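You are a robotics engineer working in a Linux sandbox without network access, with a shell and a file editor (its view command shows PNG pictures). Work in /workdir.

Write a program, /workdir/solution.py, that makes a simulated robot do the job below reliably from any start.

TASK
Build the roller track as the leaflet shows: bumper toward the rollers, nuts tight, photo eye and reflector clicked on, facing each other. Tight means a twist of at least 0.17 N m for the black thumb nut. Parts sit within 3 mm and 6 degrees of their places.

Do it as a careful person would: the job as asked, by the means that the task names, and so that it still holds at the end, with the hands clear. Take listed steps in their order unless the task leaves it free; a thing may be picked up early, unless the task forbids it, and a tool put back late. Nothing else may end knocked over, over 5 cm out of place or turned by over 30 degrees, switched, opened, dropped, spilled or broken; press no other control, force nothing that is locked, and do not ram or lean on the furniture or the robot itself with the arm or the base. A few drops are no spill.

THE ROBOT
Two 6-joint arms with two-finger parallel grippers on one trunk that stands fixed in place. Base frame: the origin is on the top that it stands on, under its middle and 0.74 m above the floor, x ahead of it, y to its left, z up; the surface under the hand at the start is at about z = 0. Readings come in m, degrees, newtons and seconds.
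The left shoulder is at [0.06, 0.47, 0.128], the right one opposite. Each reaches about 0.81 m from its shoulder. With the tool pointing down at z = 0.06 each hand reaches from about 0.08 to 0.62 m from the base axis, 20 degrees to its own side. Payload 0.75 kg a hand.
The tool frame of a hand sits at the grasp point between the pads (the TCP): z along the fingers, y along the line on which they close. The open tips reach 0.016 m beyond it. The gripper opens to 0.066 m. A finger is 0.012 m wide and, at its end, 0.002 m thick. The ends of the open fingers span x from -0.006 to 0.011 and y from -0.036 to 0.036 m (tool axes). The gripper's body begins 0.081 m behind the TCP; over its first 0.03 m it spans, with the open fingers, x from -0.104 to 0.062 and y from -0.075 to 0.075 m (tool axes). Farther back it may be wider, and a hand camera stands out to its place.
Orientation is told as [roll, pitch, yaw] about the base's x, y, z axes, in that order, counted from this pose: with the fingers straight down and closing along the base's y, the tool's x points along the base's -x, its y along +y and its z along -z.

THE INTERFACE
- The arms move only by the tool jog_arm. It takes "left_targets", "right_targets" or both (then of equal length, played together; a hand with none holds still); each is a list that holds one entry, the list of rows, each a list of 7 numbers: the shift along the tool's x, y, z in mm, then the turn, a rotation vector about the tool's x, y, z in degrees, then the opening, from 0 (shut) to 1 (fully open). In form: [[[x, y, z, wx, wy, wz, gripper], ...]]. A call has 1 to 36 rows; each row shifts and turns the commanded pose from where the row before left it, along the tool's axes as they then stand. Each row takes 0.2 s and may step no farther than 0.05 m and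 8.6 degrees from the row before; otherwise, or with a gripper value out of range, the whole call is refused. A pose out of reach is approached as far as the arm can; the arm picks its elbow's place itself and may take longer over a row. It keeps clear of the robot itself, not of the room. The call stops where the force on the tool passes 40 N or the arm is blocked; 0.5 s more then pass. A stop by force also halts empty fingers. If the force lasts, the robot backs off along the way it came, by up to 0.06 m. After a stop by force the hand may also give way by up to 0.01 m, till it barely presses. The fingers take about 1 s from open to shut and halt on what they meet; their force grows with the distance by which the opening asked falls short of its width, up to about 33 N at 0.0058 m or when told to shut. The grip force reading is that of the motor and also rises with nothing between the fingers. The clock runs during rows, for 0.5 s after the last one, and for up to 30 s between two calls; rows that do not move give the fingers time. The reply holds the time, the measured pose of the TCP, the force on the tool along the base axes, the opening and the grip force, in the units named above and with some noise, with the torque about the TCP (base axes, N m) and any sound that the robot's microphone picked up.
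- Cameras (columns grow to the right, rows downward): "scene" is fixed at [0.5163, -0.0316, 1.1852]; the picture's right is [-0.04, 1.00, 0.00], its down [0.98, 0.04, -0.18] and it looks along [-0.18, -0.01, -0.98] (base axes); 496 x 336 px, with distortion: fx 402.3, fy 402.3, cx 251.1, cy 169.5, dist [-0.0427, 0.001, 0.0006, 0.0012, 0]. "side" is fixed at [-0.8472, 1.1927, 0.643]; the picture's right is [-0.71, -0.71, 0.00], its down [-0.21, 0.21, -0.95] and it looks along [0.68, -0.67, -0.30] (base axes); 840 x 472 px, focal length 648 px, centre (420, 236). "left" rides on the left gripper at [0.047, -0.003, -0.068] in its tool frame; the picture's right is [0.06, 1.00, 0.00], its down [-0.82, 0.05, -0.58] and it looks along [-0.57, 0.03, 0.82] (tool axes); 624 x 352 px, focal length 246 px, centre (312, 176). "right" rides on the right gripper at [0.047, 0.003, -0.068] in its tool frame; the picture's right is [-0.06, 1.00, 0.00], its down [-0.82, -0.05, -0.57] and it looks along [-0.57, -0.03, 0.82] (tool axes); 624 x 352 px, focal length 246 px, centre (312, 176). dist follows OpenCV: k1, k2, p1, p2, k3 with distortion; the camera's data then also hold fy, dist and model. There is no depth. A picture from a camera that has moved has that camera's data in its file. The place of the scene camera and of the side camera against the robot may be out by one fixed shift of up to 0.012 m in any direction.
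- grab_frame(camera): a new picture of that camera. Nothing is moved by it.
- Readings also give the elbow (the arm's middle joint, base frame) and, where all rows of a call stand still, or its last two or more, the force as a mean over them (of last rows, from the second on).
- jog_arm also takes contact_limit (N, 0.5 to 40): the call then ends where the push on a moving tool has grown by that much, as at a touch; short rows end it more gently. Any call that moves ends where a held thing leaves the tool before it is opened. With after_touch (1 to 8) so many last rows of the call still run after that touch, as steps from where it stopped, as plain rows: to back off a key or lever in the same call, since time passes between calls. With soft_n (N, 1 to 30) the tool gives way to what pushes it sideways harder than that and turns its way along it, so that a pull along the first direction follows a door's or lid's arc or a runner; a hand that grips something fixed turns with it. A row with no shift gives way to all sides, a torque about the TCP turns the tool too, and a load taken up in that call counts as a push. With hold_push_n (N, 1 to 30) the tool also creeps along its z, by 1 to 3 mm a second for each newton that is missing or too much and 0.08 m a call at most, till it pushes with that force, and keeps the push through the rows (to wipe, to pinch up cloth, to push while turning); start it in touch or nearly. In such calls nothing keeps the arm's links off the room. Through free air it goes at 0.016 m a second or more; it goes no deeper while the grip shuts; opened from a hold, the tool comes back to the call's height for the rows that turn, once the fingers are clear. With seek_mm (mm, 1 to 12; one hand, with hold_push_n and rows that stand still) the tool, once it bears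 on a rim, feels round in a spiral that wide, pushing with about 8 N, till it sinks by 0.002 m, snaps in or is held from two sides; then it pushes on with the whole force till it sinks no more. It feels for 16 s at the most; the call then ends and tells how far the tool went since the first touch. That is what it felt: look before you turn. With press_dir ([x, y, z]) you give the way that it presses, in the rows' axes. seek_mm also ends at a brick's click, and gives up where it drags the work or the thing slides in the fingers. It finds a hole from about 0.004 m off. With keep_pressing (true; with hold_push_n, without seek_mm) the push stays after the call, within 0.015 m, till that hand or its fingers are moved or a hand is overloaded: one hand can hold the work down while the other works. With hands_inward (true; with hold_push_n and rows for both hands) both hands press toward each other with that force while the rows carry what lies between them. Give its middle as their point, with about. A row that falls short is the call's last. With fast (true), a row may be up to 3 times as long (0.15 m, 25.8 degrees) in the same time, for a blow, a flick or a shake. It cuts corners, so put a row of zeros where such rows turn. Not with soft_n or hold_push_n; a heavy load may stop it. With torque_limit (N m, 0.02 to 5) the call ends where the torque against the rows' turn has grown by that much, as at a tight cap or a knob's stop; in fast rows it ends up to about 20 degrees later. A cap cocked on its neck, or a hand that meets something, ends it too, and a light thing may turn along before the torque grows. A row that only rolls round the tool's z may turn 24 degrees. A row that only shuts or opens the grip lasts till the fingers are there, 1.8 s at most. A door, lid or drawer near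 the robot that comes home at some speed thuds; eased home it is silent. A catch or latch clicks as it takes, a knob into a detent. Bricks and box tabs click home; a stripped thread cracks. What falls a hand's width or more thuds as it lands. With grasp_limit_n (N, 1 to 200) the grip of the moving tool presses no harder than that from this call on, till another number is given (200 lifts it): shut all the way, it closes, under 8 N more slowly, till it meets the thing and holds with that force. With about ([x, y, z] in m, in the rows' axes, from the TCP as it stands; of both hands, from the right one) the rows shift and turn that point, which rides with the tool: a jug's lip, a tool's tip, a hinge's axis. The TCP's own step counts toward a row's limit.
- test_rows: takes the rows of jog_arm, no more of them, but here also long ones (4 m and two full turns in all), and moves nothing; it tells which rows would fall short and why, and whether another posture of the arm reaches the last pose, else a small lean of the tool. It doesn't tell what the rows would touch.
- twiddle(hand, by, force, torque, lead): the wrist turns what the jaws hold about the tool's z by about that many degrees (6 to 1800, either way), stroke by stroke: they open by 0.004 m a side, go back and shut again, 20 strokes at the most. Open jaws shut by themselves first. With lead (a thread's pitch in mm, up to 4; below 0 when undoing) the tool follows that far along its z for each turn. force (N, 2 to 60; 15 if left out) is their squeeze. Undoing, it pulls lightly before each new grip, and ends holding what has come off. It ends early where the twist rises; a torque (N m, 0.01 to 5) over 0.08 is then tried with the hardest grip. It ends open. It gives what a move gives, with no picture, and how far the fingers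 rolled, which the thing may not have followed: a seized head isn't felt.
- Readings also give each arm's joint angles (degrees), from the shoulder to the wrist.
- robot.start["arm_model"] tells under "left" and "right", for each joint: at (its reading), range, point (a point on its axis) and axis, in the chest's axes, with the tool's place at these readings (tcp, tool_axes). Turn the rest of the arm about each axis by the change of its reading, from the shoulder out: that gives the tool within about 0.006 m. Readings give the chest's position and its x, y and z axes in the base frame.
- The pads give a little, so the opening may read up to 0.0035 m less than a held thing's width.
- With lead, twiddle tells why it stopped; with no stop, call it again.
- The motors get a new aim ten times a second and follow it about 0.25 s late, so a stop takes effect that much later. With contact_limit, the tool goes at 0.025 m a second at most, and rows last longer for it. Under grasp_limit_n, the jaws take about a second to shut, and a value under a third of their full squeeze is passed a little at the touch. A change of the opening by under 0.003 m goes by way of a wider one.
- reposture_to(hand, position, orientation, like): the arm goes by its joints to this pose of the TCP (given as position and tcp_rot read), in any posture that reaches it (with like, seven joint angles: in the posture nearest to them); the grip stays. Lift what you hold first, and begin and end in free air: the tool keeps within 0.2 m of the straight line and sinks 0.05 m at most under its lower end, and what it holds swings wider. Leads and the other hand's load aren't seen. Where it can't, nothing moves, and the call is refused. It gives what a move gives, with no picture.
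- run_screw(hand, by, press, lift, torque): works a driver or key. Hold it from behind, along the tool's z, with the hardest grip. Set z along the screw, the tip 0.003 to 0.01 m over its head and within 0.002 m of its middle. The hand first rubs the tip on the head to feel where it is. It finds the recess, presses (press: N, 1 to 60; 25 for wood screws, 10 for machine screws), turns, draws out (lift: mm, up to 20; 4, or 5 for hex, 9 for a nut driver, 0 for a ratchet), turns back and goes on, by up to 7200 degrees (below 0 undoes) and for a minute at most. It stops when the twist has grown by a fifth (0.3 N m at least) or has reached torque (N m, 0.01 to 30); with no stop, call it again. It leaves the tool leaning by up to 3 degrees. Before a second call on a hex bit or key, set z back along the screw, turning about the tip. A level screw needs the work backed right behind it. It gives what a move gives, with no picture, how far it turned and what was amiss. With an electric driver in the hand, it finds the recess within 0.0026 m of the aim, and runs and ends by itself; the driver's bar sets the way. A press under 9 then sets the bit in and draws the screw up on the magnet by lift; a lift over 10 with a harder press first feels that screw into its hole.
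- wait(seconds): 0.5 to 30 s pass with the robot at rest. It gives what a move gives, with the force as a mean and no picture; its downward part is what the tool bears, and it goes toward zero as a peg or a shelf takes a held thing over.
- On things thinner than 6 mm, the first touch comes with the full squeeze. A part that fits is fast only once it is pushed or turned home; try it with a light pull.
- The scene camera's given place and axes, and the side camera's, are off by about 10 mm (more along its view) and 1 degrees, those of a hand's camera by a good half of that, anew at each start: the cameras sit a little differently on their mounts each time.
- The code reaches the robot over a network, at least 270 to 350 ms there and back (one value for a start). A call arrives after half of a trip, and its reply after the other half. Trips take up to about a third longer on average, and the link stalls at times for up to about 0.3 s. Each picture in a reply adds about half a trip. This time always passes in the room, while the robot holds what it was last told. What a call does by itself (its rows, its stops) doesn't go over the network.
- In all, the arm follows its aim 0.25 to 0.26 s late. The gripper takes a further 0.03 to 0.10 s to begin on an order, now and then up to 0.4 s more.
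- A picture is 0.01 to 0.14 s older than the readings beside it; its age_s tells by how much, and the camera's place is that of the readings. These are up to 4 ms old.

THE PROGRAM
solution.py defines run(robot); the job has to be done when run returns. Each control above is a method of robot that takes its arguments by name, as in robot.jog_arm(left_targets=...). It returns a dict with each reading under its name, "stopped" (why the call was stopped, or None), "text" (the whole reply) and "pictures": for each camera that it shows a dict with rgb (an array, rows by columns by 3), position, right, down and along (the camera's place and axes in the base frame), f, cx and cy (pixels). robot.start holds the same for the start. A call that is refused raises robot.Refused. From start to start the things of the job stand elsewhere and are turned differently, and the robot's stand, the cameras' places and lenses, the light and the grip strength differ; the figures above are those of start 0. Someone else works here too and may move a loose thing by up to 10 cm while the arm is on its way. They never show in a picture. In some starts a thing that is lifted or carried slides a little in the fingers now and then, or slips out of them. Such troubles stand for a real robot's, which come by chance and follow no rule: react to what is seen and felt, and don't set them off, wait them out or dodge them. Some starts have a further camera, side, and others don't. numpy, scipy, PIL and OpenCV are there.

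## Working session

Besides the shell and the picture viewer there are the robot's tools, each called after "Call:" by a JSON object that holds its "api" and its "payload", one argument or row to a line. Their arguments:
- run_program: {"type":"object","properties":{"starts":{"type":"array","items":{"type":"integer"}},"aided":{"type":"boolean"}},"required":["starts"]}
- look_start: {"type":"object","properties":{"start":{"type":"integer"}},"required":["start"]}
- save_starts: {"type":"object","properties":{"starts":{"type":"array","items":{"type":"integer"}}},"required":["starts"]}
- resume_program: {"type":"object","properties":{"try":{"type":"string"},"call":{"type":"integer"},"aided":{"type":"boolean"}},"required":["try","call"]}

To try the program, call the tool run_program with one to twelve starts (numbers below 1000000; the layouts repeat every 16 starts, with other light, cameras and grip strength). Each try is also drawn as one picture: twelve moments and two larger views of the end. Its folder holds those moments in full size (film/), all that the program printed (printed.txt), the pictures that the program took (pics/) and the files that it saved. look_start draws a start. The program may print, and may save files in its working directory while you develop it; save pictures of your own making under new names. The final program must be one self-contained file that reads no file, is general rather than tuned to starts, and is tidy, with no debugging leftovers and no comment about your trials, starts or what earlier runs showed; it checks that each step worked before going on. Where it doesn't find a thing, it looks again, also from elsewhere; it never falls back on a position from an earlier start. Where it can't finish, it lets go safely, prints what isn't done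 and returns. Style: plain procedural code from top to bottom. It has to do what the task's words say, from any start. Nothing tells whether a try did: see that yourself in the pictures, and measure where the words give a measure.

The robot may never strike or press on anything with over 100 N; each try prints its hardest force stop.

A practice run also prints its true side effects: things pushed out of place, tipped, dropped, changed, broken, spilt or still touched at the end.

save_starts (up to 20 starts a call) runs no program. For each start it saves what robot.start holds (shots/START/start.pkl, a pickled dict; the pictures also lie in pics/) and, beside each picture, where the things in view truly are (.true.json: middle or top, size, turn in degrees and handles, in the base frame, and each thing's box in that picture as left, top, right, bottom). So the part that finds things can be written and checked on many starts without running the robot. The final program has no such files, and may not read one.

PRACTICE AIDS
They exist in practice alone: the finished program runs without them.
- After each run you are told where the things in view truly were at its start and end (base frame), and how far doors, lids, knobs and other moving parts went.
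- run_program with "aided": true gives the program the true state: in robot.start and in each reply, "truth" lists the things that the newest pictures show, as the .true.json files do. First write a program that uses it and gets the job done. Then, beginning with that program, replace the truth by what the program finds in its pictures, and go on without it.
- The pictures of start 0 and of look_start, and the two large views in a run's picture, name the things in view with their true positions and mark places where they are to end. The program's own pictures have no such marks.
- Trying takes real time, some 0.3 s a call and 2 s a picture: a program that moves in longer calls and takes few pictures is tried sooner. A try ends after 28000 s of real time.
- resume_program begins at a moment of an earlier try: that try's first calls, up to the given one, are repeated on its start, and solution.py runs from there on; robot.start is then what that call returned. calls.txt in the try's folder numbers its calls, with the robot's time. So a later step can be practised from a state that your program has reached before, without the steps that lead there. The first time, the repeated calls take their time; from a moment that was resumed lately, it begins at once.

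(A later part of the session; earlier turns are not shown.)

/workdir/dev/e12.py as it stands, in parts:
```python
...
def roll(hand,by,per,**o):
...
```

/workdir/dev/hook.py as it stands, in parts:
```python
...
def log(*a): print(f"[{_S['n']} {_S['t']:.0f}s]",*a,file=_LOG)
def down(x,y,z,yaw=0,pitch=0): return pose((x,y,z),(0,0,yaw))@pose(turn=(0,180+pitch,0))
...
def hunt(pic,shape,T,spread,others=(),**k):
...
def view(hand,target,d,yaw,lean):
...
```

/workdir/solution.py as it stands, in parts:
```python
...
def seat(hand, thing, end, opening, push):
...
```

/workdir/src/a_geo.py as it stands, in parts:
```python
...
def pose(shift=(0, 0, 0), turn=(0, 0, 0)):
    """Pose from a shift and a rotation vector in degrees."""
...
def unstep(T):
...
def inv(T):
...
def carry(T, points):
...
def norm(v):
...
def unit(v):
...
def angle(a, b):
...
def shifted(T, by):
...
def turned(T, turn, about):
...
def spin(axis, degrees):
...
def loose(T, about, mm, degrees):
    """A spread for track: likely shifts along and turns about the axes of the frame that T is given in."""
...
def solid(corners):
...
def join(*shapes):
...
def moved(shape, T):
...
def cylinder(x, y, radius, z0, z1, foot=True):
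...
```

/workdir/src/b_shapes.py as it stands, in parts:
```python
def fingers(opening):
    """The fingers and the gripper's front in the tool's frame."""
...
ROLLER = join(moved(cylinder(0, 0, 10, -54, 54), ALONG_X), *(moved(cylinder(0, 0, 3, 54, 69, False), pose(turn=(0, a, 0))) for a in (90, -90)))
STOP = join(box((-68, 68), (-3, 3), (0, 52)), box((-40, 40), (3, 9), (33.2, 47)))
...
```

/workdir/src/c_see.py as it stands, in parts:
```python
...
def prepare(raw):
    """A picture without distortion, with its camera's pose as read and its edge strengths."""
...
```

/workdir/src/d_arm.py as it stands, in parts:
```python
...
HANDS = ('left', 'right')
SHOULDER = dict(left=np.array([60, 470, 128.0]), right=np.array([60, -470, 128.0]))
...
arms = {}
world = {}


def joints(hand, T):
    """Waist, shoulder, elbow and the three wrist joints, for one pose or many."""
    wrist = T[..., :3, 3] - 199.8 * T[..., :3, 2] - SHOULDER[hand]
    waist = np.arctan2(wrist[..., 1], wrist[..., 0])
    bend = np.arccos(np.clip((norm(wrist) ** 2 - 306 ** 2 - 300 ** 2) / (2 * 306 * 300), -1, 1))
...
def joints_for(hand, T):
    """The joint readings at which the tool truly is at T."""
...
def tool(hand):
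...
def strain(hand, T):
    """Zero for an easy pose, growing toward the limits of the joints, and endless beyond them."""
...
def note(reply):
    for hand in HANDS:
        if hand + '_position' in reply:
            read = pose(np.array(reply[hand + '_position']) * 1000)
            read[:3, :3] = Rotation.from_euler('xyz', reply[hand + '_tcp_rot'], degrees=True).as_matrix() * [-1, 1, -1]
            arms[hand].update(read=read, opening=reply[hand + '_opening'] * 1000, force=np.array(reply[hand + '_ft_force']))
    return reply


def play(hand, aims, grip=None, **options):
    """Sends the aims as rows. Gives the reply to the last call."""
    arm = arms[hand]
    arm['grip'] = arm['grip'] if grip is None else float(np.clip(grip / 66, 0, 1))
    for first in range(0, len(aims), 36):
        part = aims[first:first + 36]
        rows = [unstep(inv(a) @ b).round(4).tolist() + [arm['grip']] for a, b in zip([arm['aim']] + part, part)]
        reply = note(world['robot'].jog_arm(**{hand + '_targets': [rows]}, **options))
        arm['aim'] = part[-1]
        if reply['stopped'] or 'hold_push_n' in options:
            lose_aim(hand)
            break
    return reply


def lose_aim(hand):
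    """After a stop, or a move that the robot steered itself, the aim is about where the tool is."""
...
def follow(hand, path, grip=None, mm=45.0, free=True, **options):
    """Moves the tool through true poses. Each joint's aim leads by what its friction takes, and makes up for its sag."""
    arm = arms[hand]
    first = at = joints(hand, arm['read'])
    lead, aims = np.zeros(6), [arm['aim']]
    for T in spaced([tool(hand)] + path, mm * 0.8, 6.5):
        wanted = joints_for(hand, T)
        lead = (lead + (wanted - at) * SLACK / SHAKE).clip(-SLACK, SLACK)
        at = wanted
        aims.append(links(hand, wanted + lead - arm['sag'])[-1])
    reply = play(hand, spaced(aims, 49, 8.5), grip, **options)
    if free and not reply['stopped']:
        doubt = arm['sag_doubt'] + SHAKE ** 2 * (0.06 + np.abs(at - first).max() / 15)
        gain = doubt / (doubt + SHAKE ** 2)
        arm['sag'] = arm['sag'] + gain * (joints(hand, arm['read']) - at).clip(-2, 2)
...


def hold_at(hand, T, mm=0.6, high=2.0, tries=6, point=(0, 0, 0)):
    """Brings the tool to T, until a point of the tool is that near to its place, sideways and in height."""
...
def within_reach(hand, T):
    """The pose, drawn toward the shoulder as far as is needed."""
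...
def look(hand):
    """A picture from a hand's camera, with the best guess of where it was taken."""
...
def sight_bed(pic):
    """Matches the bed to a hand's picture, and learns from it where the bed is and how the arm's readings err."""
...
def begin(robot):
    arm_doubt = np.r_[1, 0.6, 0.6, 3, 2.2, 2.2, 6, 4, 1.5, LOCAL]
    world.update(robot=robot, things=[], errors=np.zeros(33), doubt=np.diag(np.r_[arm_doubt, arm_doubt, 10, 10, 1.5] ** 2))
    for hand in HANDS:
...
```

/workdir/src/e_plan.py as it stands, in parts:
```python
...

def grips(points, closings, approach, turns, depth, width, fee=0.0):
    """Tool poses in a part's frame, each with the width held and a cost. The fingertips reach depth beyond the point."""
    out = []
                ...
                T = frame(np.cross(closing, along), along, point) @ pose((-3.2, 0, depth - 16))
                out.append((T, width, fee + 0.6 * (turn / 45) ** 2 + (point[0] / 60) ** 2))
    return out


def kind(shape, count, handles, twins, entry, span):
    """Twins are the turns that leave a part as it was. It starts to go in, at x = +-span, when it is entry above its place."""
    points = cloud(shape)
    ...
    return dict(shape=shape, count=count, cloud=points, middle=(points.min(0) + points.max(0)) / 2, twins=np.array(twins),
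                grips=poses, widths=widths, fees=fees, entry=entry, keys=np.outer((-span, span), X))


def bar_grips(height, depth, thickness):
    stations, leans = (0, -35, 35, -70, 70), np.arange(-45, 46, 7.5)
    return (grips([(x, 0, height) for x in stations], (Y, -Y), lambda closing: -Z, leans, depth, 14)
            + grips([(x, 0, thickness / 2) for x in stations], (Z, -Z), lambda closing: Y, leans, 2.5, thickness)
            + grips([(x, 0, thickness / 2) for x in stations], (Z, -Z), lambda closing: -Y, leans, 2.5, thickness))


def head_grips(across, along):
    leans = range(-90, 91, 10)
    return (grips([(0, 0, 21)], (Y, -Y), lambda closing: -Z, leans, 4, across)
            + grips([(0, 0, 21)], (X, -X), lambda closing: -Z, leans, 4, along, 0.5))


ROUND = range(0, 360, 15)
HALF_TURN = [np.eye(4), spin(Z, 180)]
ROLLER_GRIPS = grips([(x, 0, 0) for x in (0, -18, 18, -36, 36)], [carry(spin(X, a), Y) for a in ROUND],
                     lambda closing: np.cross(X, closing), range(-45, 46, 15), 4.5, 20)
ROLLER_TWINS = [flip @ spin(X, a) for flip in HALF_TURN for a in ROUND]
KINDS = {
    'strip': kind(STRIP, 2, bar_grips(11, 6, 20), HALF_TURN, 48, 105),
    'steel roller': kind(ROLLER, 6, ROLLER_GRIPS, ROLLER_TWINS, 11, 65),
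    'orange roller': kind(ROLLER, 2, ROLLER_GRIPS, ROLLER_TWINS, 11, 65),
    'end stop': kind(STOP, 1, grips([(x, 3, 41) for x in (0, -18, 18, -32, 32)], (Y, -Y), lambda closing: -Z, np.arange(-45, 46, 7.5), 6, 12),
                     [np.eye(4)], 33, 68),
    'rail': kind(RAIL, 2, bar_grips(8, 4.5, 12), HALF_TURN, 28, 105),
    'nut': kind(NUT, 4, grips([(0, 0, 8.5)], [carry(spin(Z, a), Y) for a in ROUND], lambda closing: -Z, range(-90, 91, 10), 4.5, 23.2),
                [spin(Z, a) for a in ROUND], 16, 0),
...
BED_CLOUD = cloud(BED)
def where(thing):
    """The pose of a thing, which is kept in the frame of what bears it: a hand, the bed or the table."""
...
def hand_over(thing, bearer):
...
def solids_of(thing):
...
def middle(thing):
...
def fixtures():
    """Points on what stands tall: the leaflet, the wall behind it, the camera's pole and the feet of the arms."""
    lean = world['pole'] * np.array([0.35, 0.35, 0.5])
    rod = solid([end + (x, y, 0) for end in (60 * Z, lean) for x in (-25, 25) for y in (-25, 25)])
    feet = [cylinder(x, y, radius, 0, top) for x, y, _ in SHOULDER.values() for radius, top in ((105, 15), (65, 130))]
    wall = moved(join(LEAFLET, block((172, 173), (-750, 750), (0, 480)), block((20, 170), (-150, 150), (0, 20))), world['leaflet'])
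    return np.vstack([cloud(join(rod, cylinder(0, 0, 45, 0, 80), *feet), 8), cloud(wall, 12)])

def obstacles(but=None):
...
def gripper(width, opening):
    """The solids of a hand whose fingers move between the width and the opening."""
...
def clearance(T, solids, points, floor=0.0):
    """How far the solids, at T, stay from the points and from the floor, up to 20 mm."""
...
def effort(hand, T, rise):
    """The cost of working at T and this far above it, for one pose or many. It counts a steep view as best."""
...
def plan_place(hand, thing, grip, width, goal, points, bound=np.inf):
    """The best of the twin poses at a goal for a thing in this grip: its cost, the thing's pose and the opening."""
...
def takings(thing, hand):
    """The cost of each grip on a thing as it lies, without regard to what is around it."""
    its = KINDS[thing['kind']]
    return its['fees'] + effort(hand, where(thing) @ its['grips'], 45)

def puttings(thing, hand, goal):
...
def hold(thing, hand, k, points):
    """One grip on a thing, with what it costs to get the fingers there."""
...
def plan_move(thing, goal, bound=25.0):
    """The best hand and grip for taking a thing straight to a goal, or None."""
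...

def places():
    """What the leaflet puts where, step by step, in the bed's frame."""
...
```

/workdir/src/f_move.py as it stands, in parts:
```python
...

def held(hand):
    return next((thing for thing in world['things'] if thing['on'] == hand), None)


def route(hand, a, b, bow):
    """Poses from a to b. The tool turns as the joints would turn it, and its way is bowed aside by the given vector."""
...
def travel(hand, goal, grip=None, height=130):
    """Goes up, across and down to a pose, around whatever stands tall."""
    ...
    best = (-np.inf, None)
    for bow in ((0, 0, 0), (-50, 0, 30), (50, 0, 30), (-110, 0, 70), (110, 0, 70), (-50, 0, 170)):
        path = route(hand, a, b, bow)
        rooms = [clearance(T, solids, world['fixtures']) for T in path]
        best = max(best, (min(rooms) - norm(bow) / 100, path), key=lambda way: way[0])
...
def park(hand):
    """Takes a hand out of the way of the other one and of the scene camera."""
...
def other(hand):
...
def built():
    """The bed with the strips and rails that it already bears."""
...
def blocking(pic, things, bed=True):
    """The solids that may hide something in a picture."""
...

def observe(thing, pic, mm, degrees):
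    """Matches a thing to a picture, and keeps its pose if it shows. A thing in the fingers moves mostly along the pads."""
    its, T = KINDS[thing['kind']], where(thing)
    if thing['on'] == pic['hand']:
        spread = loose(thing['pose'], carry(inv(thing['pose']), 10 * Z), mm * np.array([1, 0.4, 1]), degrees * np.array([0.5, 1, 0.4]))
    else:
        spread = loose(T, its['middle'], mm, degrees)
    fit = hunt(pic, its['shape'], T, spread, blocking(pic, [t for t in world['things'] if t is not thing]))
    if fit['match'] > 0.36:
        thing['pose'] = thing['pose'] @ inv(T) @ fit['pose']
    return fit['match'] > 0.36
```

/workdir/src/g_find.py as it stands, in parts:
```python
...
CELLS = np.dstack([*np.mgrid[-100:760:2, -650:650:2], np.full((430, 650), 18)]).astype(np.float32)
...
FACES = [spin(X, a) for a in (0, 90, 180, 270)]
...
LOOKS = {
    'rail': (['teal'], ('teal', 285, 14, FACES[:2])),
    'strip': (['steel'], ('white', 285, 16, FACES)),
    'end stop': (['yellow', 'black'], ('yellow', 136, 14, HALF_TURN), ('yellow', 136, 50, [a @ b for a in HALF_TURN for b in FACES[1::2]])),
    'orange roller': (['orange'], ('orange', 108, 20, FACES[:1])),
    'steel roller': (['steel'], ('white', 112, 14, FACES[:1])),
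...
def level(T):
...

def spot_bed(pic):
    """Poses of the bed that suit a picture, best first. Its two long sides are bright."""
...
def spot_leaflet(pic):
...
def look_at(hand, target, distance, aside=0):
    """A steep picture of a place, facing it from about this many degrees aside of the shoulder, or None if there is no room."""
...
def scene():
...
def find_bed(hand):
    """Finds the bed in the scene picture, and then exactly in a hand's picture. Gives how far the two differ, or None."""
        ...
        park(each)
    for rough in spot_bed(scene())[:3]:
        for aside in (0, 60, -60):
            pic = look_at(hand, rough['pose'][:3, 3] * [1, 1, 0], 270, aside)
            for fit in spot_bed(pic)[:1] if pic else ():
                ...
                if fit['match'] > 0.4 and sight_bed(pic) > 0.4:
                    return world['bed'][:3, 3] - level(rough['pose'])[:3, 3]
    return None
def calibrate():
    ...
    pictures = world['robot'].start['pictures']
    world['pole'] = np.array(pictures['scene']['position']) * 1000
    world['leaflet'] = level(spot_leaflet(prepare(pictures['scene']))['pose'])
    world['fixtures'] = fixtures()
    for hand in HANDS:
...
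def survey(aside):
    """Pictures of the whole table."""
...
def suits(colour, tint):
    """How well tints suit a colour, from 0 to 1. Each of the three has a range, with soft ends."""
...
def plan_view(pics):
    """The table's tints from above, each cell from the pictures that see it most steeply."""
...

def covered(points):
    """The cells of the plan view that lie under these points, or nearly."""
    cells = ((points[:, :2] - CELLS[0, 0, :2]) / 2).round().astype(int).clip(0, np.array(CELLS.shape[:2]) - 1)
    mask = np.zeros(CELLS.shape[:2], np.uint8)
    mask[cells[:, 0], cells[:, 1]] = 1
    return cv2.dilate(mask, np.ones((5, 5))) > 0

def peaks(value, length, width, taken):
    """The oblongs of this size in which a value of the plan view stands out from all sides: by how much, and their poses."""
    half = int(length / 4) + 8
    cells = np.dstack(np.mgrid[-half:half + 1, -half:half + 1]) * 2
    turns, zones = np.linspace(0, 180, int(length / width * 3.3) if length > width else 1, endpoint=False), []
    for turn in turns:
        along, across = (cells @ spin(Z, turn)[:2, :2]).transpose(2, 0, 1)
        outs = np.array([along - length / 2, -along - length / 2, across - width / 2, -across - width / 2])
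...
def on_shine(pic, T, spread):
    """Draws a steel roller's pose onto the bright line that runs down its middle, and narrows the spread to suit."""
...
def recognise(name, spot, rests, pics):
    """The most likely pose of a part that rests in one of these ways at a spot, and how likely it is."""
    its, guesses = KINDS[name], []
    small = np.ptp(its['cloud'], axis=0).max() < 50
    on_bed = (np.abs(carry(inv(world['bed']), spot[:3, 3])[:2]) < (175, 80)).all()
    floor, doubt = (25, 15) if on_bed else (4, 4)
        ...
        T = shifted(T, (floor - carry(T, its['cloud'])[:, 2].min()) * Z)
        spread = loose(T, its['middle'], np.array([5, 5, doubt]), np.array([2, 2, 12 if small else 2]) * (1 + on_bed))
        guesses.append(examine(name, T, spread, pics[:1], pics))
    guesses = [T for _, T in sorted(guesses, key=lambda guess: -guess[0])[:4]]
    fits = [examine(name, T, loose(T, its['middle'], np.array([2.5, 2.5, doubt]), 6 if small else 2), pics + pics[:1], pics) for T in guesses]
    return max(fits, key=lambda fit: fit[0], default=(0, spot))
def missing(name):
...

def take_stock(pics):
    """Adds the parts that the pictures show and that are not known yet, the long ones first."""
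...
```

View /workdir/v/a.png

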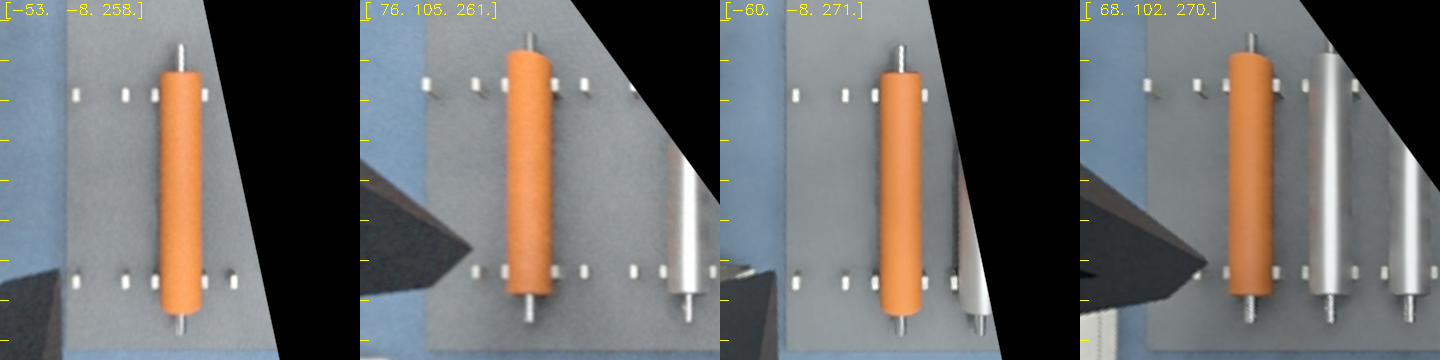

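```bash
cd /workdir && cp -r src /tmp/src_before
python - <<'E'
import re
def sub(f,a,b,n=1):
    s=open(f).read(); assert s.count(a)>=1,(f,a); open(f,'w').write(s.replace(a,b) if n==0 else s.replace(a,b,n))
# ---- arms
f='src/d_arm.py'
sub(f,'''world = {}

''','''world = {}


class Setback(Exception):
    """A step did not go as planned and has to be taken up again."""

''')
sub(f,'''force=np.array(reply[hand + '_ft_force']))
    return reply
''','''force=np.array(reply[hand + '_ft_force']))
    world['heard'] += ''.join(reply['text'].split('heard:')[1:])
    return reply


def held(hand):
    return next((thing for thing in world['things'] if thing['on'] == hand), None)


def lose(thing, why):
    world['lost'] = middle(thing)
    world['things'] = [t for t in world['things'] if t is not thing]
    raise Setback(f"the {thing['kind']} {why}")
''')
sub(f,'''        if reply['stopped'] or 'hold_push_n' in options:
            lose_aim(hand)
            break
    return reply
''','''        if reply['stopped']:
            lose_aim(hand)
            break
    for thing in filter(None, map(held, HANDS)):
        if arms[thing['on']]['opening'] < thing['width'] - 5:
            lose(thing, 'slipped out of the fingers')
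    if reply['stopped'] and 'torque_limit' not in options:
        raise Setback(reply['stopped'])
    return reply
''')
sub(f,'''    if free and not reply['stopped']:
        doubt''','''    if free and norm(arm['read'][:3, 3] - arm['aim'][:3, 3]) > 25:
        lose_aim(hand)
    elif free:
        doubt''')
sub(f,"world.update(robot=robot, things=[], errors","world.update(robot=robot, things=[], heard='', lost=None, misses=[], bare=False, errors")
# ---- planning
f='src/e_plan.py'
sub(f,'''def grips(points, closings, approach, turns, depth, width, fee=0.0):
    """Tool poses in a part's frame, each with the width held and a cost. The fingertips reach depth beyond the point."""''',
'''def grips(points, closings, approach, turns, depth, width, fee=0.0, end=0):
    """Tool poses in a part's frame, each with the width held and a cost. The fingertips reach depth beyond the point.

    It costs more if one of the part's ends, at x = +-end, is out of the camera's view.
    """''')
sub(f,"out.append((T, width, fee + 0.6 * (turn / 45) ** 2 + (point[0] / 60) ** 2))",
"blind = carry(inv(T), np.outer((-end, end), X))[:, 0].max() > 40\n                out.append((T, width, fee + 0.6 * (min(abs(turn), 90) / 45) ** 2 + (point[0] / 60) ** 2 + 1.5 * (end > 0 and blind)))")
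sub(f,'''def kind(shape, count, handles, twins, entry, span):
    """Twins are the turns that leave a part as it was. It starts to go in, at x = +-span, when it is entry above its place."""''',
'''def kind(shape, count, handles, twins, entry, span, faint=0.36):
    """Twins are the turns that leave a part as it was. It starts to go in, at x = +-span, when it is entry above its place.

    A picture shows the part if more than the share faint of its outline is found.
    """''')
sub(f,"keys=np.outer((-span, span), X))","keys=np.outer((-span, span), X), faint=faint)")
sub(f,'''    return (grips([(x, 0, height) for x in stations], (Y, -Y), lambda closing: -Z, leans, depth, 14)
''','''    return (grips([(x, 0, height) for x in stations], (Y, -Y), lambda closing: -Z, leans, depth, 14)
            + grips([(x, 0, thickness - height) for x in stations], (Y, -Y), lambda closing: Z, leans, depth, 14)
''')
sub(f,"    leans = range(-90, 91, 10)\n","    leans = range(-180, 180, 10)\n")
sub(f,'''(0, -18, 18, -36, 36)], [carry(spin(X, a), Y) for a in ROUND],
                     lambda closing: np.cross(X, closing), range(-45, 46, 15), 4.5, 20)''','''(0, -20, 20, -28, 28)], [carry(spin(X, a), Y) for a in ROUND],
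                     lambda closing: np.cross(X, closing), range(-45, 46, 15), 4.5, 20, end=55)
STOP_GRIPS = (grips([(x, 3, 41) for x in (0, -18, 18, -32, 32)], (Y, -Y), lambda closing: -Z, np.arange(-45, 46, 7.5), 6, 12)
              + grips([(x, 0, 26) for x in (0, -25, 25, -50, 50)], (Z, -Z), lambda closing: -Y, range(-30, 31, 15), 1.5, 52)
              + grips([(x, 0, 26) for x in (0, -25, 25, -50, 50)], (Z, -Z), lambda closing: Y, range(-30, 31, 15), 1.5, 52))''')
sub(f,"ROLLER_TWINS, 11, 65),\n    'orange roller': kind(ROLLER, 2, ROLLER_GRIPS, ROLLER_TWINS, 11, 65),","ROLLER_TWINS, 11, 65, 0.14),\n    'orange roller': kind(ROLLER, 2, ROLLER_GRIPS, ROLLER_TWINS, 11, 65, 0.22),")
sub(f,'''kind(STOP, 1, grips([(x, 3, 41) for x in (0, -18, 18, -32, 32)], (Y, -Y), lambda closing: -Z, np.arange(-45, 46, 7.5), 6, 12),
                     [np.eye(4)], 33, 68),''','kind(STOP, 1, STOP_GRIPS, [np.eye(4)], 33, 68),')
sub(f,"lambda closing: -Z, range(-90, 91, 10), 4.5, 23.2)","lambda closing: -Z, range(-180, 180, 10), 4.5, 23.2)")
sub(f,'''    lean = world['pole'] * np.array([0.35, 0.35, 0.5])
    rod = solid([end + (x, y, 0) for end in (60 * Z, lean) for x in (-25, 25) for y in (-25, 25)])
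''','''    rod = moved(cylinder(0, 0, 24, 0, 450), pose(90 * Z, -15 * Y))
''')
sub(f,"cylinder(0, 0, 45, 0, 80)","cylinder(0, 0, 50, 0, 50), cylinder(0, 0, 38, 50, 105)")
sub(f,'''    """The cost of each grip on a thing as it lies, without regard to what is around it."""
    its = KINDS[thing['kind']]
''','''    """The cost of each grip on a thing as it lies, without regard to what is around it. A held thing has only the one."""
    its = KINDS[thing['kind']]
    if thing['on'] in HANDS:
        return np.where((np.arange(len(its['fees'])) == thing['k']) & (hand == thing['on']), 0, np.inf)
''')
sub(f,'''def places():''','''def free_spots(thing):
    """Poses on the bare table, with room around them, in which a thing can rest."""
    its, points = KINDS[thing['kind']], obstacles(thing)
    room = 2 * cv2.distanceTransform((world['bare'] & ~covered(points[points[:, 2] < 150])).astype(np.uint8), cv2.DIST_L2, 3)
    grid = np.dstack([*np.mgrid[100:500:30, -420:421:30], np.zeros((14, 29))]).reshape(-1, 3)
    grid = grid[np.argsort(np.maximum(*(norm(grid - SHOULDER[hand]) for hand in HANDS)))]
    spots = []
    for rest in (spin(Z, a) @ face for a in range(0, 360, 30) for face in FACES + [spin(Y, -90)] * its['small']):
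        T = rest @ pose(-its['middle'])
        T = shifted(T, -carry(T, its['cloud'])[:, 2].min() * Z)
        rooms = room[cells(grid[:, None] + carry(T, its['cloud'][::7]))].min(1)
        spots += [shifted(T, point) for point in grid[rooms > 25][:12]]
    return spots


def plan_relay(thing, goal, bound=25.0):
    """The best way to a goal for a thing that is put down on the way and taken anew, or None."""
    its, ranked, best = KINDS[thing['kind']], [], None
    taking = np.array([takings(thing, hand) for hand in HANDS])
    putting = np.array([its['fees'] + puttings(thing, hand, goal) for hand in HANDS])
    for spot in free_spots(thing):
        there = np.array([effort(hand, spot @ its['grips'], 45) for hand in HANDS])
        fee = 1 + 3 * (spot[2, 2] < 0.9)
        ranked.append((fee + (taking + there).min() + (there + putting).min(), fee, spot))
    for least, fee, spot in sorted(ranked, key=lambda way: way[0])[:25]:
        first = least < bound - 0.3 and plan_move(thing, spot, bound - fee)
        last = first and plan_move(dict(thing, on='table', pose=spot), goal, bound - fee - first['cost'])
        if last:
            bound = fee + first['cost'] + last['cost']
            best = dict(first, cost=bound, spot=spot)
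    return best


def plan(things, goal):
    """The best way of getting one of the things to a goal: straight, from hand to hand, or by way of the table."""
    best = dict(cost=25.0)
    for planner, fee in ((plan_move, 0), (plan_handover, 2), (plan_relay, 3)):
        for thing in things:
            if best['cost'] > 2 * fee and not (planner is plan_handover and KINDS[thing['kind']]['small']):
                way = planner(thing, goal, best['cost'] - fee)
                best = dict(way, cost=way['cost'] + fee) if way else best
    if 'thing' not in best:
        raise Setback(f"no grip suits the {things[0]['kind']}")
    return best


def places():''')
sub(f,"keys=np.outer((-span, span), X), faint=faint)","keys=np.outer((-span, span), X), small=span == 0, faint=faint)")
# ---- moving
f='src/f_move.py'
sub(f,'''def held(hand):
    return next((thing for thing in world['things'] if thing['on'] == hand), None)


''','')
sub(f,"for bow in ((0, 0, 0), (-50, 0, 30)","for bow in ((0, 0, 0), (0, 0, 50), (-50, 0, 30)")
sub(f,"clearance(T, solids, world['fixtures']) for T in path]","clearance(T, solids, world['fixtures'], 70) for T in path]")
s=open(f).read(); s=s[:s.index('def observe')]+'''def observe(thing, pic, mm, degrees):
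    """Matches a thing to a picture, and keeps its pose if it shows."""
    its, T = KINDS[thing['kind']], where(thing)
    start, spread = T, loose(T, its['middle'], mm, degrees)
    if thing['kind'] == 'steel roller' and thing['on'] not in HANDS:
        start, spread = on_shine(pic, T, spread)
    fit = hunt(pic, its['shape'], start, spread, blocking(pic, [t for t in world['things'] if t is not thing]))
    if fit['match'] > its['faint']:
        thing['pose'] = thing['pose'] @ inv(T) @ fit['pose']
    return fit['match'] > its['faint']


def observe_held(thing, pic):
    """Matches a thing in the fingers. It may have slid along the pads, which is looked into if it suits worse than before."""
    its, T, best = KINDS[thing['kind']], where(thing), dict(merit=-9)
    others = blocking(pic, [t for t in world['things'] if t is not thing])
    for mm, degrees in (((1.5, 0.6, 1.5), (1, 2, 0.8)), ((7, 0.6, 5), (1.5, 7, 1))):
        spread = loose(thing['pose'], carry(inv(thing['pose']), 10 * Z), np.array(mm), np.array(degrees))
        fit = hunt(pic, its['shape'], T, spread, others)
        best = fit if fit['merit'] > best['merit'] + 0.03 else best
        if best['match'] > 0.88 * thing['match']:
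            break
    if best['match'] > its['faint']:
        thing.update(pose=thing['pose'] @ inv(T) @ best['pose'], match=max(best['match'], 0.5))
    return best['match'] > its['faint']
'''
open(f,'w').write(s)
# ---- finding
f='src/g_find.py'
sub(f,'''def spot_bed(pic):''','''def on_table(pic, T):
    """A pose from a far camera, slid along the line of sight until it stands on the table."""
    sight = T[:3, 3] - pic['pose'][:3, 3]
    return level(shifted(T, -sight * T[2, 3] / sight[2]))


def spot_bed(pic):''')
sub(f,'''    for rough in spot_bed(scene())[:3]:
        for aside in (0, 60, -60):
            pic = look_at(hand, rough['pose'][:3, 3] * [1, 1, 0], 270, aside)''','''    far = scene()
    for rough in (on_table(far, fit['pose'])[:3, 3] for fit in spot_bed(far)[:3]):
        for aside in (0, 60, -60):
            pic = look_at(hand, rough, 270, aside)''')
sub(f,"return world['bed'][:3, 3] - level(rough['pose'])[:3, 3]","return world['bed'][:3, 3] - rough")
sub(f,'''    world['pole'] = np.array(pictures['scene']['position']) * 1000
    world['leaflet'] = level(spot_leaflet(prepare(pictures['scene']))['pose'])
''','''    far = prepare(pictures['scene'])
    world['leaflet'] = on_table(far, spot_leaflet(far)['pose'])
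''')
sub(f,'''def covered(points):
    """The cells of the plan view that lie under these points, or nearly."""
    cells = ((points[:, :2] - CELLS[0, 0, :2]) / 2).round().astype(int).clip(0, np.array(CELLS.shape[:2]) - 1)
    mask = np.zeros(CELLS.shape[:2], np.uint8)
    mask[cells[:, 0], cells[:, 1]] = 1
''','''def cells(points):
    index = ((points[..., :2] - CELLS[0, 0, :2]) / 2).round().astype(int).clip(0, np.array(CELLS.shape[:2]) - 1)
    return index[..., 0], index[..., 1]


def covered(points):
    """The cells of the plan view that lie under these points, or nearly."""
    mask = np.zeros(CELLS.shape[:2], np.uint8)
    mask[cells(points)] = 1
''')
sub(f,"    cells = np.dstack(np.mgrid[-half:half + 1, -half:half + 1]) * 2\n","    around = np.dstack(np.mgrid[-half:half + 1, -half:half + 1]) * 2\n")
sub(f,"(cells @ spin(Z, turn)[:2, :2])","(around @ spin(Z, turn)[:2, :2])")
sub(f,'''    small = np.ptp(its['cloud'], axis=0).max() < 50
''','')
sub(f,"12 if small else 2","12 if its['small'] else 2"); sub(f,"6 if small else 2","6 if its['small'] else 2")
s=open(f).read(); s=s[:s.index('def take_stock')]+'''def overlaps(thing, others):
    """Whether a thing's middle lies within one of the others."""
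    for each in others:
        its = KINDS[each['kind']]
        if (np.abs(carry(inv(where(each)), middle(thing)) - its['middle']) < np.ptp(its['cloud'], axis=0) / 2 + 3).all():
            return True
    return False


def take_stock(pics):
    """Adds the parts that the pictures show and that are not known yet, the long ones first."""
    plan = plan_view(pics)
    at_leaflet = carry(inv(world['leaflet']), CELLS)
    blue = cv2.erode((suits('table', plan) > 0.5).astype(np.uint8), np.ones((7, 7)))
    world['bare'] = world['bare'] | (blue > 0)
    barred = ((at_leaflet[..., 0] > -8) & (np.abs(at_leaflet[..., 1]) < 222)) | ((CELLS[..., 0] < 50) & (np.abs(CELLS[..., 1]) < 55))
    barred |= norm((np.abs(CELLS) - SHOULDER['left'])[..., :2]) < 100
    if blue.any():
        barred |= cv2.fillConvexPoly(np.ones_like(blue), cv2.convexHull(cv2.findNonZero(blue)), 0) > 0
    taken = barred | covered(carry(world['bed'], BED_CLOUD[(BED_CLOUD[:, 2] > 12) | (np.abs(BED_CLOUD[:, 1]) > 76)]))
    for name in filter(missing, LOOKS):
        lying, fits = [thing for thing in world['things'] if thing['on'] not in HANDS], []
        for thing in lying:
            taken |= covered(carry(where(thing), KINDS[thing['kind']]['cloud']))
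        for pic in pics:
            pic['blocking'] = [part for thing in lying for part in solids_of(thing)]
        for colour, length, width, rests in LOOKS[name][1:]:
            value = suits(colour, plan) if colour else -plan[..., 1:].sum(-1).clip(-1.2, 0.3)
            for contrast, spot in peaks(value.astype(np.float32), length, width, taken)[:missing(name) + (3 if colour else 8)]:
                if contrast > 0.05:
                    score, T = recognise(name, spot, rests, pics)
                    thing = dict(kind=name, on='table', pose=T)
                    misses = sum(kind == name and norm(middle(thing) - point) < 8 for kind, point in world['misses'])
                    fits.append(dict(thing, score=score * 0.7 ** misses * (1 if KINDS[name]['small'] else min(1, contrast / 0.4))))
        log('  stock', name, *(f"{t['score']:.2f}" for t in sorted(fits, key=lambda fit: -fit['score'])[:missing(name) + 2]))
        for thing in sorted(fits, key=lambda fit: -fit['score']):
            if missing(name) and thing['score'] > 0.85 * KINDS[name]['faint'] and not barred[cells(middle(thing))] and not overlaps(thing, world['things']):
                world['things'].append(thing)


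def lying(name):
    return [thing for thing in world['things'] if thing['kind'] == name and thing['on'] == 'table']


def search_table(name):
    """Looks for parts that are not known: around where one went missing, and if none of this kind turns up, everywhere."""
    if world['lost'] is not None:
        spot = world['lost'] * [1, 1, 0]
        hand = min(HANDS, key=lambda hand: norm(spot - SHOULDER[hand]))
        take_stock(list(filter(None, (look_at(hand, spot, 290, aside) for aside in (0, 70, -70)))))
        world['lost'] = None
    if not lying(name):
        world['things'] = [thing for thing in world['things'] if thing['on'] != 'table']
        world['surveys'] += 1
        take_stock(survey((0, 70, -70, 35)[world['surveys'] % 4]))
'''
s=s.replace('def lying(name)','def loose_parts(name)').replace('if not lying(name)','if not loose_parts(name)')
open(f,'w').write(s)
sub('src/d_arm.py',"misses=[], bare=False,","misses=[], bare=False, surveys=-1,")
E
grep -n "def search" src/*.py
```

```text
src/c_see.py:133:def search(pic, pixels, normals, moves, spread, tries):
src/g_find.py:341:def search_table(name):
```

Create /workdir/src/h_work.py:
```python


# ---------------------------------------------------------------- taking, handing over and putting down

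def set_grip(hand, opening, **options):
    return play(hand, [arms[hand]['aim']], opening, **options)


def let_go(hand, opening):
    """Opens the fingers and draws them back."""
    set_grip(hand, opening)
    follow(hand, [tool(hand) @ pose(-25 * Z), within_reach(hand, shifted(tool(hand) @ pose(-35 * Z), 15 * Z))], mm=15)


def close_on(way):
    """From a little short of a grip, moves in and closes the fingers. Tells whether they hold the thing's width."""
    hand, thing = way['hand'], way['thing']
    grip = where(thing) @ way['grip']
    follow(hand, [grip @ pose(-35 * Z), grip @ pose(-19 * Z)], way['opening'], 15)
    hold_at(hand, grip @ pose(-19 * Z), min(1.5, (way['opening'] - way['width']) / 6), 2.5, 4, 16 * Z)
    follow(hand, [grip], mm=8, free=False)
    if carry(tool(hand), 16 * Z)[2] > carry(grip, 16 * Z)[2] + 1.5:
        follow(hand, [shifted(grip, -1 * Z)], free=False)
    log('at grip', unstep(inv(grip) @ tool(hand)))
    set_grip(hand, 0, grasp_limit_n=200)
    log('closed', arms[hand]['opening'], way['width'])
    if not -4 < arms[hand]['opening'] - way['width'] < 2.5:
        let_go(hand, way['opening'])
        return False
    hand_over(thing, hand)
    thing.update(pose=shifted(thing['pose'], -(thing['pose'] @ way['grip'])[1, 3] * Y), width=way['width'], k=way['k'], match=0.7)
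    return True


def look_again(hand, thing):
    """A second look, from elsewhere, at a thing that did not show where it should be."""
    pic = look_at(hand, middle(thing), 190, 40)
    if not (pic and observe(thing, pic, 5, 4)):
        world['misses'].append((thing['kind'], middle(thing)))
        lose(thing, 'is not where it was')


def take(way):
    """Picks a thing up as planned, after a close look at it and its neighbours."""
    hand, thing = way['hand'], way['thing']
    park(other(hand))
    view = within_reach(hand, where(thing) @ way['grip'] @ pose((25, 0, -55)))
    travel(hand, view, 56)
    pic = look(hand)
    if not observe(thing, pic, 4, 2):
        look_again(hand, thing)
        travel(hand, view, 56)
        pic = look(hand)
        observe(thing, pic, 1.5, 1)
    for near in world['things']:
        if near is not thing and near['on'] == 'table' and norm(carry(where(near), KINDS[near['kind']]['cloud']) - view[:3, 3]).min() < 75:
            observe(near, pic, 3, 1.5)
    way = hold(thing, hand, way['k'], obstacles(thing))
    log('hold', way['cost'], way['opening'])
    if not np.isfinite(way['cost']):
        raise Setback(f"there is no room to grip the {thing['kind']}")
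    if not close_on(way):
        raise Setback(f"the fingers missed the {thing['kind']}")
    follow(hand, [shifted(tool(hand), 15 * Z), within_reach(hand, shifted(tool(hand), 55 * Z))], mm=15)
    observe_held(thing, look(hand))


def pass_across(way):
    """Gives the held thing to the other hand."""
    giver, thing, then = way['hand'], way['thing'], way['then']
    taker = other(giver)
    park(taker)
    travel(giver, way['meeting'] @ inv(thing['pose']))
    observe_held(thing, look(giver))
    travel(taker, where(thing) @ then['grip'] @ pose(-100 * Z), 56)
    follow(taker, [where(thing) @ then['grip'] @ pose(-45 * Z)], mm=25)
    pose_held = thing['pose']
    passed = observe(thing, look(taker), 4, 2) and close_on(then)
    if passed:
        let_go(giver, way['width'] + 20)
    empty = giver if passed else taker
    follow(empty, [tool(empty) @ pose(-50 * Z)])
    park(empty)
    if not passed:
        thing['pose'] = pose_held
        raise Setback(f"the other hand did not get the {thing['kind']}")
    observe_held(thing, look(taker))


def set_down(thing, spot):
    hand = thing['on']
    _, end, opening = plan_place(hand, thing, inv(thing['pose']), thing['width'], spot, obstacles())
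    if end is None:
        raise Setback(f"the {thing['kind']} cannot be put down")
    travel(hand, shifted(end, 25 * Z) @ inv(thing['pose']))
    observe_held(thing, look(hand))
    follow(hand, [shifted(end, height * Z) @ inv(thing['pose']) for height in (15, -3)], mm=5, free=False)
    thing.update(on='table', pose=end)
    let_go(hand, opening)


def fetch(name, place):
    """Gets a part into a grip that suits its place. One that lies on the bed comes first."""
    for _ in range(4):
        things = list(filter(None, map(held, HANDS)))
        if not things and (world['lost'] is not None or not loose_parts(name)):
            search_table(name)
        things = things or [t for t in loose_parts(name) if over_bed(middle(t))] or loose_parts(name)
        if not things:
            raise Setback(f'no {name} was found')
        way = plan(things, world['bed'] @ place)
        thing = way['thing']
        log('PLAN', name, way['hand'], way['cost'], 'then' in way, 'spot' in way, middle(thing), 'lean', angle((where(thing) @ way['grip'])[:3, 2], -Z), 'x', way['grip'][0, 3])
        if thing['on'] == 'table':
            take(way)
        if 'then' in way:
            pass_across(way)
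        if 'spot' not in way:
            return thing
        set_down(thing, way['spot'])
    raise Setback(f'the {name} could not be brought into the right grip')


# ---------------------------------------------------------------- fitting

def above(thing, end, height, aside=(0, 0, 0)):
    """The tool's pose that holds a thing this high over its place on the bed."""
    return world['bed'] @ shifted(end, height * Z + aside) @ inv(thing['pose'])


def gaps(thing, end):
    """How far a thing's two key points are from their places, in the bed's axes."""
    keys = KINDS[thing['kind']]['keys']
    return carry(inv(world['bed']) @ where(thing), keys) - carry(end, keys)


def unsettle_bed(mm):
    world['doubt'][30:, 30:] += np.diag([mm, mm, mm / 3]) ** 2


def sight_both(thing):
    """Matches a held thing and the bed to one picture. Tells whether the bed showed."""
    pic = look(thing['on'])
    observe_held(thing, pic)
    return sight_bed(pic) > 0.36


def bring_over(thing, end):
    """Carries a thing to above its place, by way of a pose from which the bed is in plain view."""
    hand, its = thing['on'], KINDS[thing['kind']]
    height = max(its['entry'] + 30, 80 - carry(end, its['cloud'])[:, 2].min())
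    aside = unit(carry(inv(world['bed']), SHOULDER[hand]) - end[:3, 3]) * [30, 30, 0]
    park(other(hand))
    travel(hand, above(thing, end, height, aside))
    if not sight_both(thing):
        unsettle_bed(5)
        if not sight_both(thing):
            find_bed(other(hand))
            raise Setback('the bed is not where it was')
    follow(hand, [above(thing, end, height), above(thing, end, its['entry'] + 7)], mm=20)


def thread_in(thing, end):
    """Lowers a thing until it has started into its place, with a small spiral if it comes to rest on a rim."""
    hand, its = thing['on'], KINDS[thing['kind']]
    entry = its['entry']
    spiral = [0.2 * t * np.array([np.cos(t), np.sin(t), 0]) for t in np.linspace(0, 6 * np.pi, 30)]
    for _ in range(3):
        sight_both(thing)
        ok = hold_at(hand, above(thing, end, entry + 4), 0.6, 2, 5, carry(thing['pose'], its['keys']))
        log('hover', ok, gaps(thing, end).ravel())
        for asides in ([], spiral):
            follow(hand, [above(thing, end, entry - 7, aside) for aside in asides + [0 * Z]], mm=4, free=False)
            sight_both(thing)
            log('wiggled' if asides else 'down', gaps(thing, end).ravel())
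            if gaps(thing, end)[:, 2].max() < entry - 3:
                return
        unsettle_bed(1)
        follow(hand, [shifted(tool(hand), 10 * Z)], mm=5, free=False)
    raise Setback(f"the {thing['kind']} does not go in")


def clicked():
    return world['heard'].rfind('snap') > world['heard'].rfind('pop')


def push_home(thing, end):
    """Lowers a thing onto its seat. The photo eye and the reflector are pushed on until they are heard to snap."""
    world['heard'] = ''
    for push in dict(nut=[-3]).get(thing['kind'], range(2, 15, 2) if thing['kind'] in CLICKING else [2]):
        follow(thing['on'], [above(thing, end, -push)], mm=5, free=False)
        log('seated', push, gaps(thing, end).ravel(), arms[thing['on']]['force'])
        if clicked():
            break


def sits(thing, place):
    """Whether a thing is at its place, or, if it is a nut, on its stud."""
    T = inv(world['bed']) @ where(thing)
    end = min(place @ KINDS[thing['kind']]['twins'], key=lambda end: norm(unstep(inv(end) @ T)[3:]))
    off, turn = gaps(thing, end), unstep(inv(end) @ T)[3:]
    log('result', off.ravel(), turn)
    if thing['kind'] == 'nut':
        return norm(off[0, :2]) < 2.5 and off[0, 2] < 9 and norm(turn[:2]) < 10
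    return np.abs(off).max() < 2.5 and ('roller' in thing['kind'] or norm(turn) < 5)


def put(thing, place):
    """Fits a held thing, lets go of it and checks that it sits."""
    hand = thing['on']
    cost, end, opening = plan_place(hand, thing, inv(thing['pose']), thing['width'], world['bed'] @ place, obstacles())
    if end is None:
        set_down(thing, plan_away(thing))
        raise Setback(f"the {thing['kind']} has turned in the fingers")
    end = inv(world['bed']) @ end
    log('place', cost, opening, 'lean', angle(above(thing, end, 0)[:3, 2], -Z))
    bring_over(thing, end)
    thread_in(thing, end)
    push_home(thing, end)
    thing.update(on='table', pose=world['bed'] @ shifted(end, 5 * (thing['kind'] == 'nut') * Z))
    let_go(hand, opening)
    pic = look(hand)
    unsettle_bed(0.5)
    hand_over(thing, 'bed')
    sight_bed(pic)
    hand_over(thing, 'table')
    if not observe(thing, pic, 1.5, 1) or not sits(thing, place):
        look_again(hand, thing)
        if not sits(thing, place):
            raise Setback(f"the {thing['kind']} does not sit in its place")
    if thing['kind'] in CLICKING and not clicked():
        raise Setback(f"the {thing['kind']} has not clicked on")
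    thing.update(on='bed', pose=shifted(end, gaps(thing, end)[0, 2] * (thing['kind'] == 'nut') * Z))


# ---------------------------------------------------------------- tightening

def over_nut(hand, nut, roll, aside=0.0):
    """The pose with the fingertips at a nut's rim and the wrist at this roll. The tool leans only if it must, to reach."""
    T = pose(where(nut)[:3, 3] + 19.5 * Z, 180 * Y)
    short = within_reach(hand, T)[:3, 3] - T[:3, 3]
    T = turned(T, np.degrees(np.cross(Z, short) / 212), carry(T, 12 * Z))
    return T @ spin(Z, roll - joints_for(hand, T)[5]) @ pose(-aside * X)


def plan_strokes(nut):
    """The hand that turns a nut best, and the wrist's rolls between which it stays clear of what stands near."""
    ways, rolls = [], np.arange(-150, 151, 10)
    for hand in HANDS:
        poses = [over_nut(hand, nut, roll) for roll in rolls]
        marks = ''.join(' o'[int(clearance(T, gripper(0, 66), world['fixtures']) > 12)] for T in poses)
        arc = max(marks.split(' '), key=len)
        cost = angle(poses[15][:3, 2], -Z) + min(strain(hand, poses[15]), 9) + 30 / (len(arc) + 0.1)
        ways.append((cost, hand, rolls[marks.index(arc)], rolls[marks.index(arc) + len(arc) - 1]))
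    return min(ways)[1:]


def roll_wrist(hand, by, **options):
    count = int(abs(by) / 22) + 1
    return play(hand, [arms[hand]['aim'] @ spin(Z, by * (k + 1) / count) for k in range(count)], **options)


def nut_gap(hand, nut, place):
    """Looks how high a nut stands over its seat."""
    pic = look(hand)
    unsettle_bed(0.3)
    sight_bed(pic)
    seen = observe(nut, pic, 1.2, 1)
    log('NUT', seen, gaps(nut, place)[0])
    gap = gaps(nut, place)[0, 2]
    nut['pose'] = shifted(place, max(gap, 0) * Z)
    if not seen:
        raise Setback('a nut is not to be seen on its stud')
    return gap


def tighten(nut, place):
    """Runs a nut down in long, light strokes, and then turns it with a hard grip until the twist has risen."""
    hand, first, last = plan_strokes(nut)
    log('STROKES', hand, first, last)
    park(other(hand))
    travel(hand, within_reach(hand, shifted(over_nut(hand, nut, first), 30 * Z)), 40)
    gap = nut_gap(hand, nut, place)
    for _ in range(3000 // max(last - first, 40)):
        if gap < 0.8:
            break
        hold_at(hand, over_nut(hand, nut, first), 0.7, 1.5, 5, 12 * Z)
        set_grip(hand, 0, grasp_limit_n=12)
        reply = roll_wrist(hand, last - first, torque_limit=0.12)
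        log('ROLLED', reply[hand + '_moment'][2], arms[hand]['opening'], gaps(dict(nut, on=hand, pose=pose(19.5 * Z)), place)[0])
        set_grip(hand, 36)
        roll_wrist(hand, first - joints_for(hand, tool(hand))[5])
        gap = nut_gap(hand, nut, place)
        if reply['stopped']:
            break
    rolls, twists = np.linspace(*np.clip((first + last) / 2 + np.array([-60, 60]), first, last), 13), []
    for _ in range(14):
        follow(hand, [over_nut(hand, nut, roll, 2) for roll in np.linspace(joints_for(hand, tool(hand))[5], rolls[0], 5)[1:]])
        hold_at(hand, over_nut(hand, nut, rolls[0], 2), 0.7, 1.5, 5, 12 * Z)
        set_grip(hand, 0, grasp_limit_n=200)
        reply = follow(hand, [over_nut(hand, nut, roll, 2) for roll in rolls[1:]], free=False, torque_limit=0.3)
        twists.append(reply[hand + '_moment'][2])
        log('HARD', twists[-1], bool(reply['stopped']), arms[hand]['opening'], arms[hand]['force'], gaps(dict(nut, on=hand, pose=pose((2, 0, 19.5))), place)[0])
        set_grip(hand, 36)
        gap = nut_gap(hand, nut, place)
        if gap < 1 and sum(twist > 0.2 for twist in twists) >= 2:
            break
    else:
        raise Setback('a nut does not come tight')
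    reply = note(world['robot'].twiddle(hand=hand, by=90, force=15, torque=0.3, lead=1))
    lose_aim(hand)
    log('TWIDDLE', reply['stopped'], gaps(dict(nut, on=hand, pose=pose((2, 0, 19.5))), place)[0])
    let_go(hand, 40)
    nut_gap(hand, nut, place)


# ---------------------------------------------------------------- the job

def draw_back():
    """After a setback: opens empty fingers a little, and lifts the hands out of the work."""
    unsettle_bed(1.5)
    for hand in sorted(HANDS, key=lambda hand: held(hand) is not None):
        if not held(hand):
            set_grip(hand, max(arms[hand]['opening'] + 6, 66 * arms[hand]['grip']))
        if tool(hand)[2, 3] < 120:
            follow(hand, [shifted(tool(hand), 20 * Z), within_reach(hand, shifted(tool(hand), (130 - tool(hand)[2, 3]) * Z))], mm=12)


def persist(what, action, *arguments):
    """Does a step, and takes it up again after a setback. Tells whether it got done."""
    for attempt in range(8):
        try:
            if attempt:
                draw_back()
            action(*arguments)
            return True
        except (Setback, world['robot'].Refused) as why:
            print(f'{what}: {why}')
    return False


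def install(name, place):
    put(fetch(name, place), place)


def make_tight(place):
    tighten(min((t for t in world['things'] if t['kind'] == 'nut'), key=lambda nut: norm(gaps(nut, place)[0])), place)


def plan_away(thing):
    """A free spot at which a held thing can be put down."""
    spots = sorted(free_spots(thing), key=lambda spot: float(effort(thing['on'], spot @ inv(thing['pose']), 25)))
    return spots[0] if spots else level(where(thing))


def stand_clear():
    for thing in list(filter(None, map(held, HANDS))):
        set_down(thing, plan_away(thing))
    for hand in HANDS:
        park(hand)


def run(robot):
    begin(robot)
    steps = [('find the bed', calibrate)]
    undone = [] if persist(*steps.pop()) else ['everything, as the bed was not found']
    for group in places() if not undone else ():
        hand = 'right' if 'roller' in group[0][0] else 'left'
        group.sort(key=lambda part: -norm((world['bed'] @ part[1])[:3, 3] - SHOULDER[hand]))
        steps += [(f'fit the {name}', install, name, place) for name, place in group]
        steps += [('tighten the nut', make_tight, place) for name, place in group if name == 'nut']
    while steps and persist(*steps[0]):
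        steps.pop(0)
    undone += [what for what, *_ in steps]
    persist('take the hands away', stand_clear)
    print('Not done: ' + '; '.join(undone) if undone else 'The roller track is built.')
```

```text
Existing file was successfully overwritten at /workdir/src/h_work.py
```

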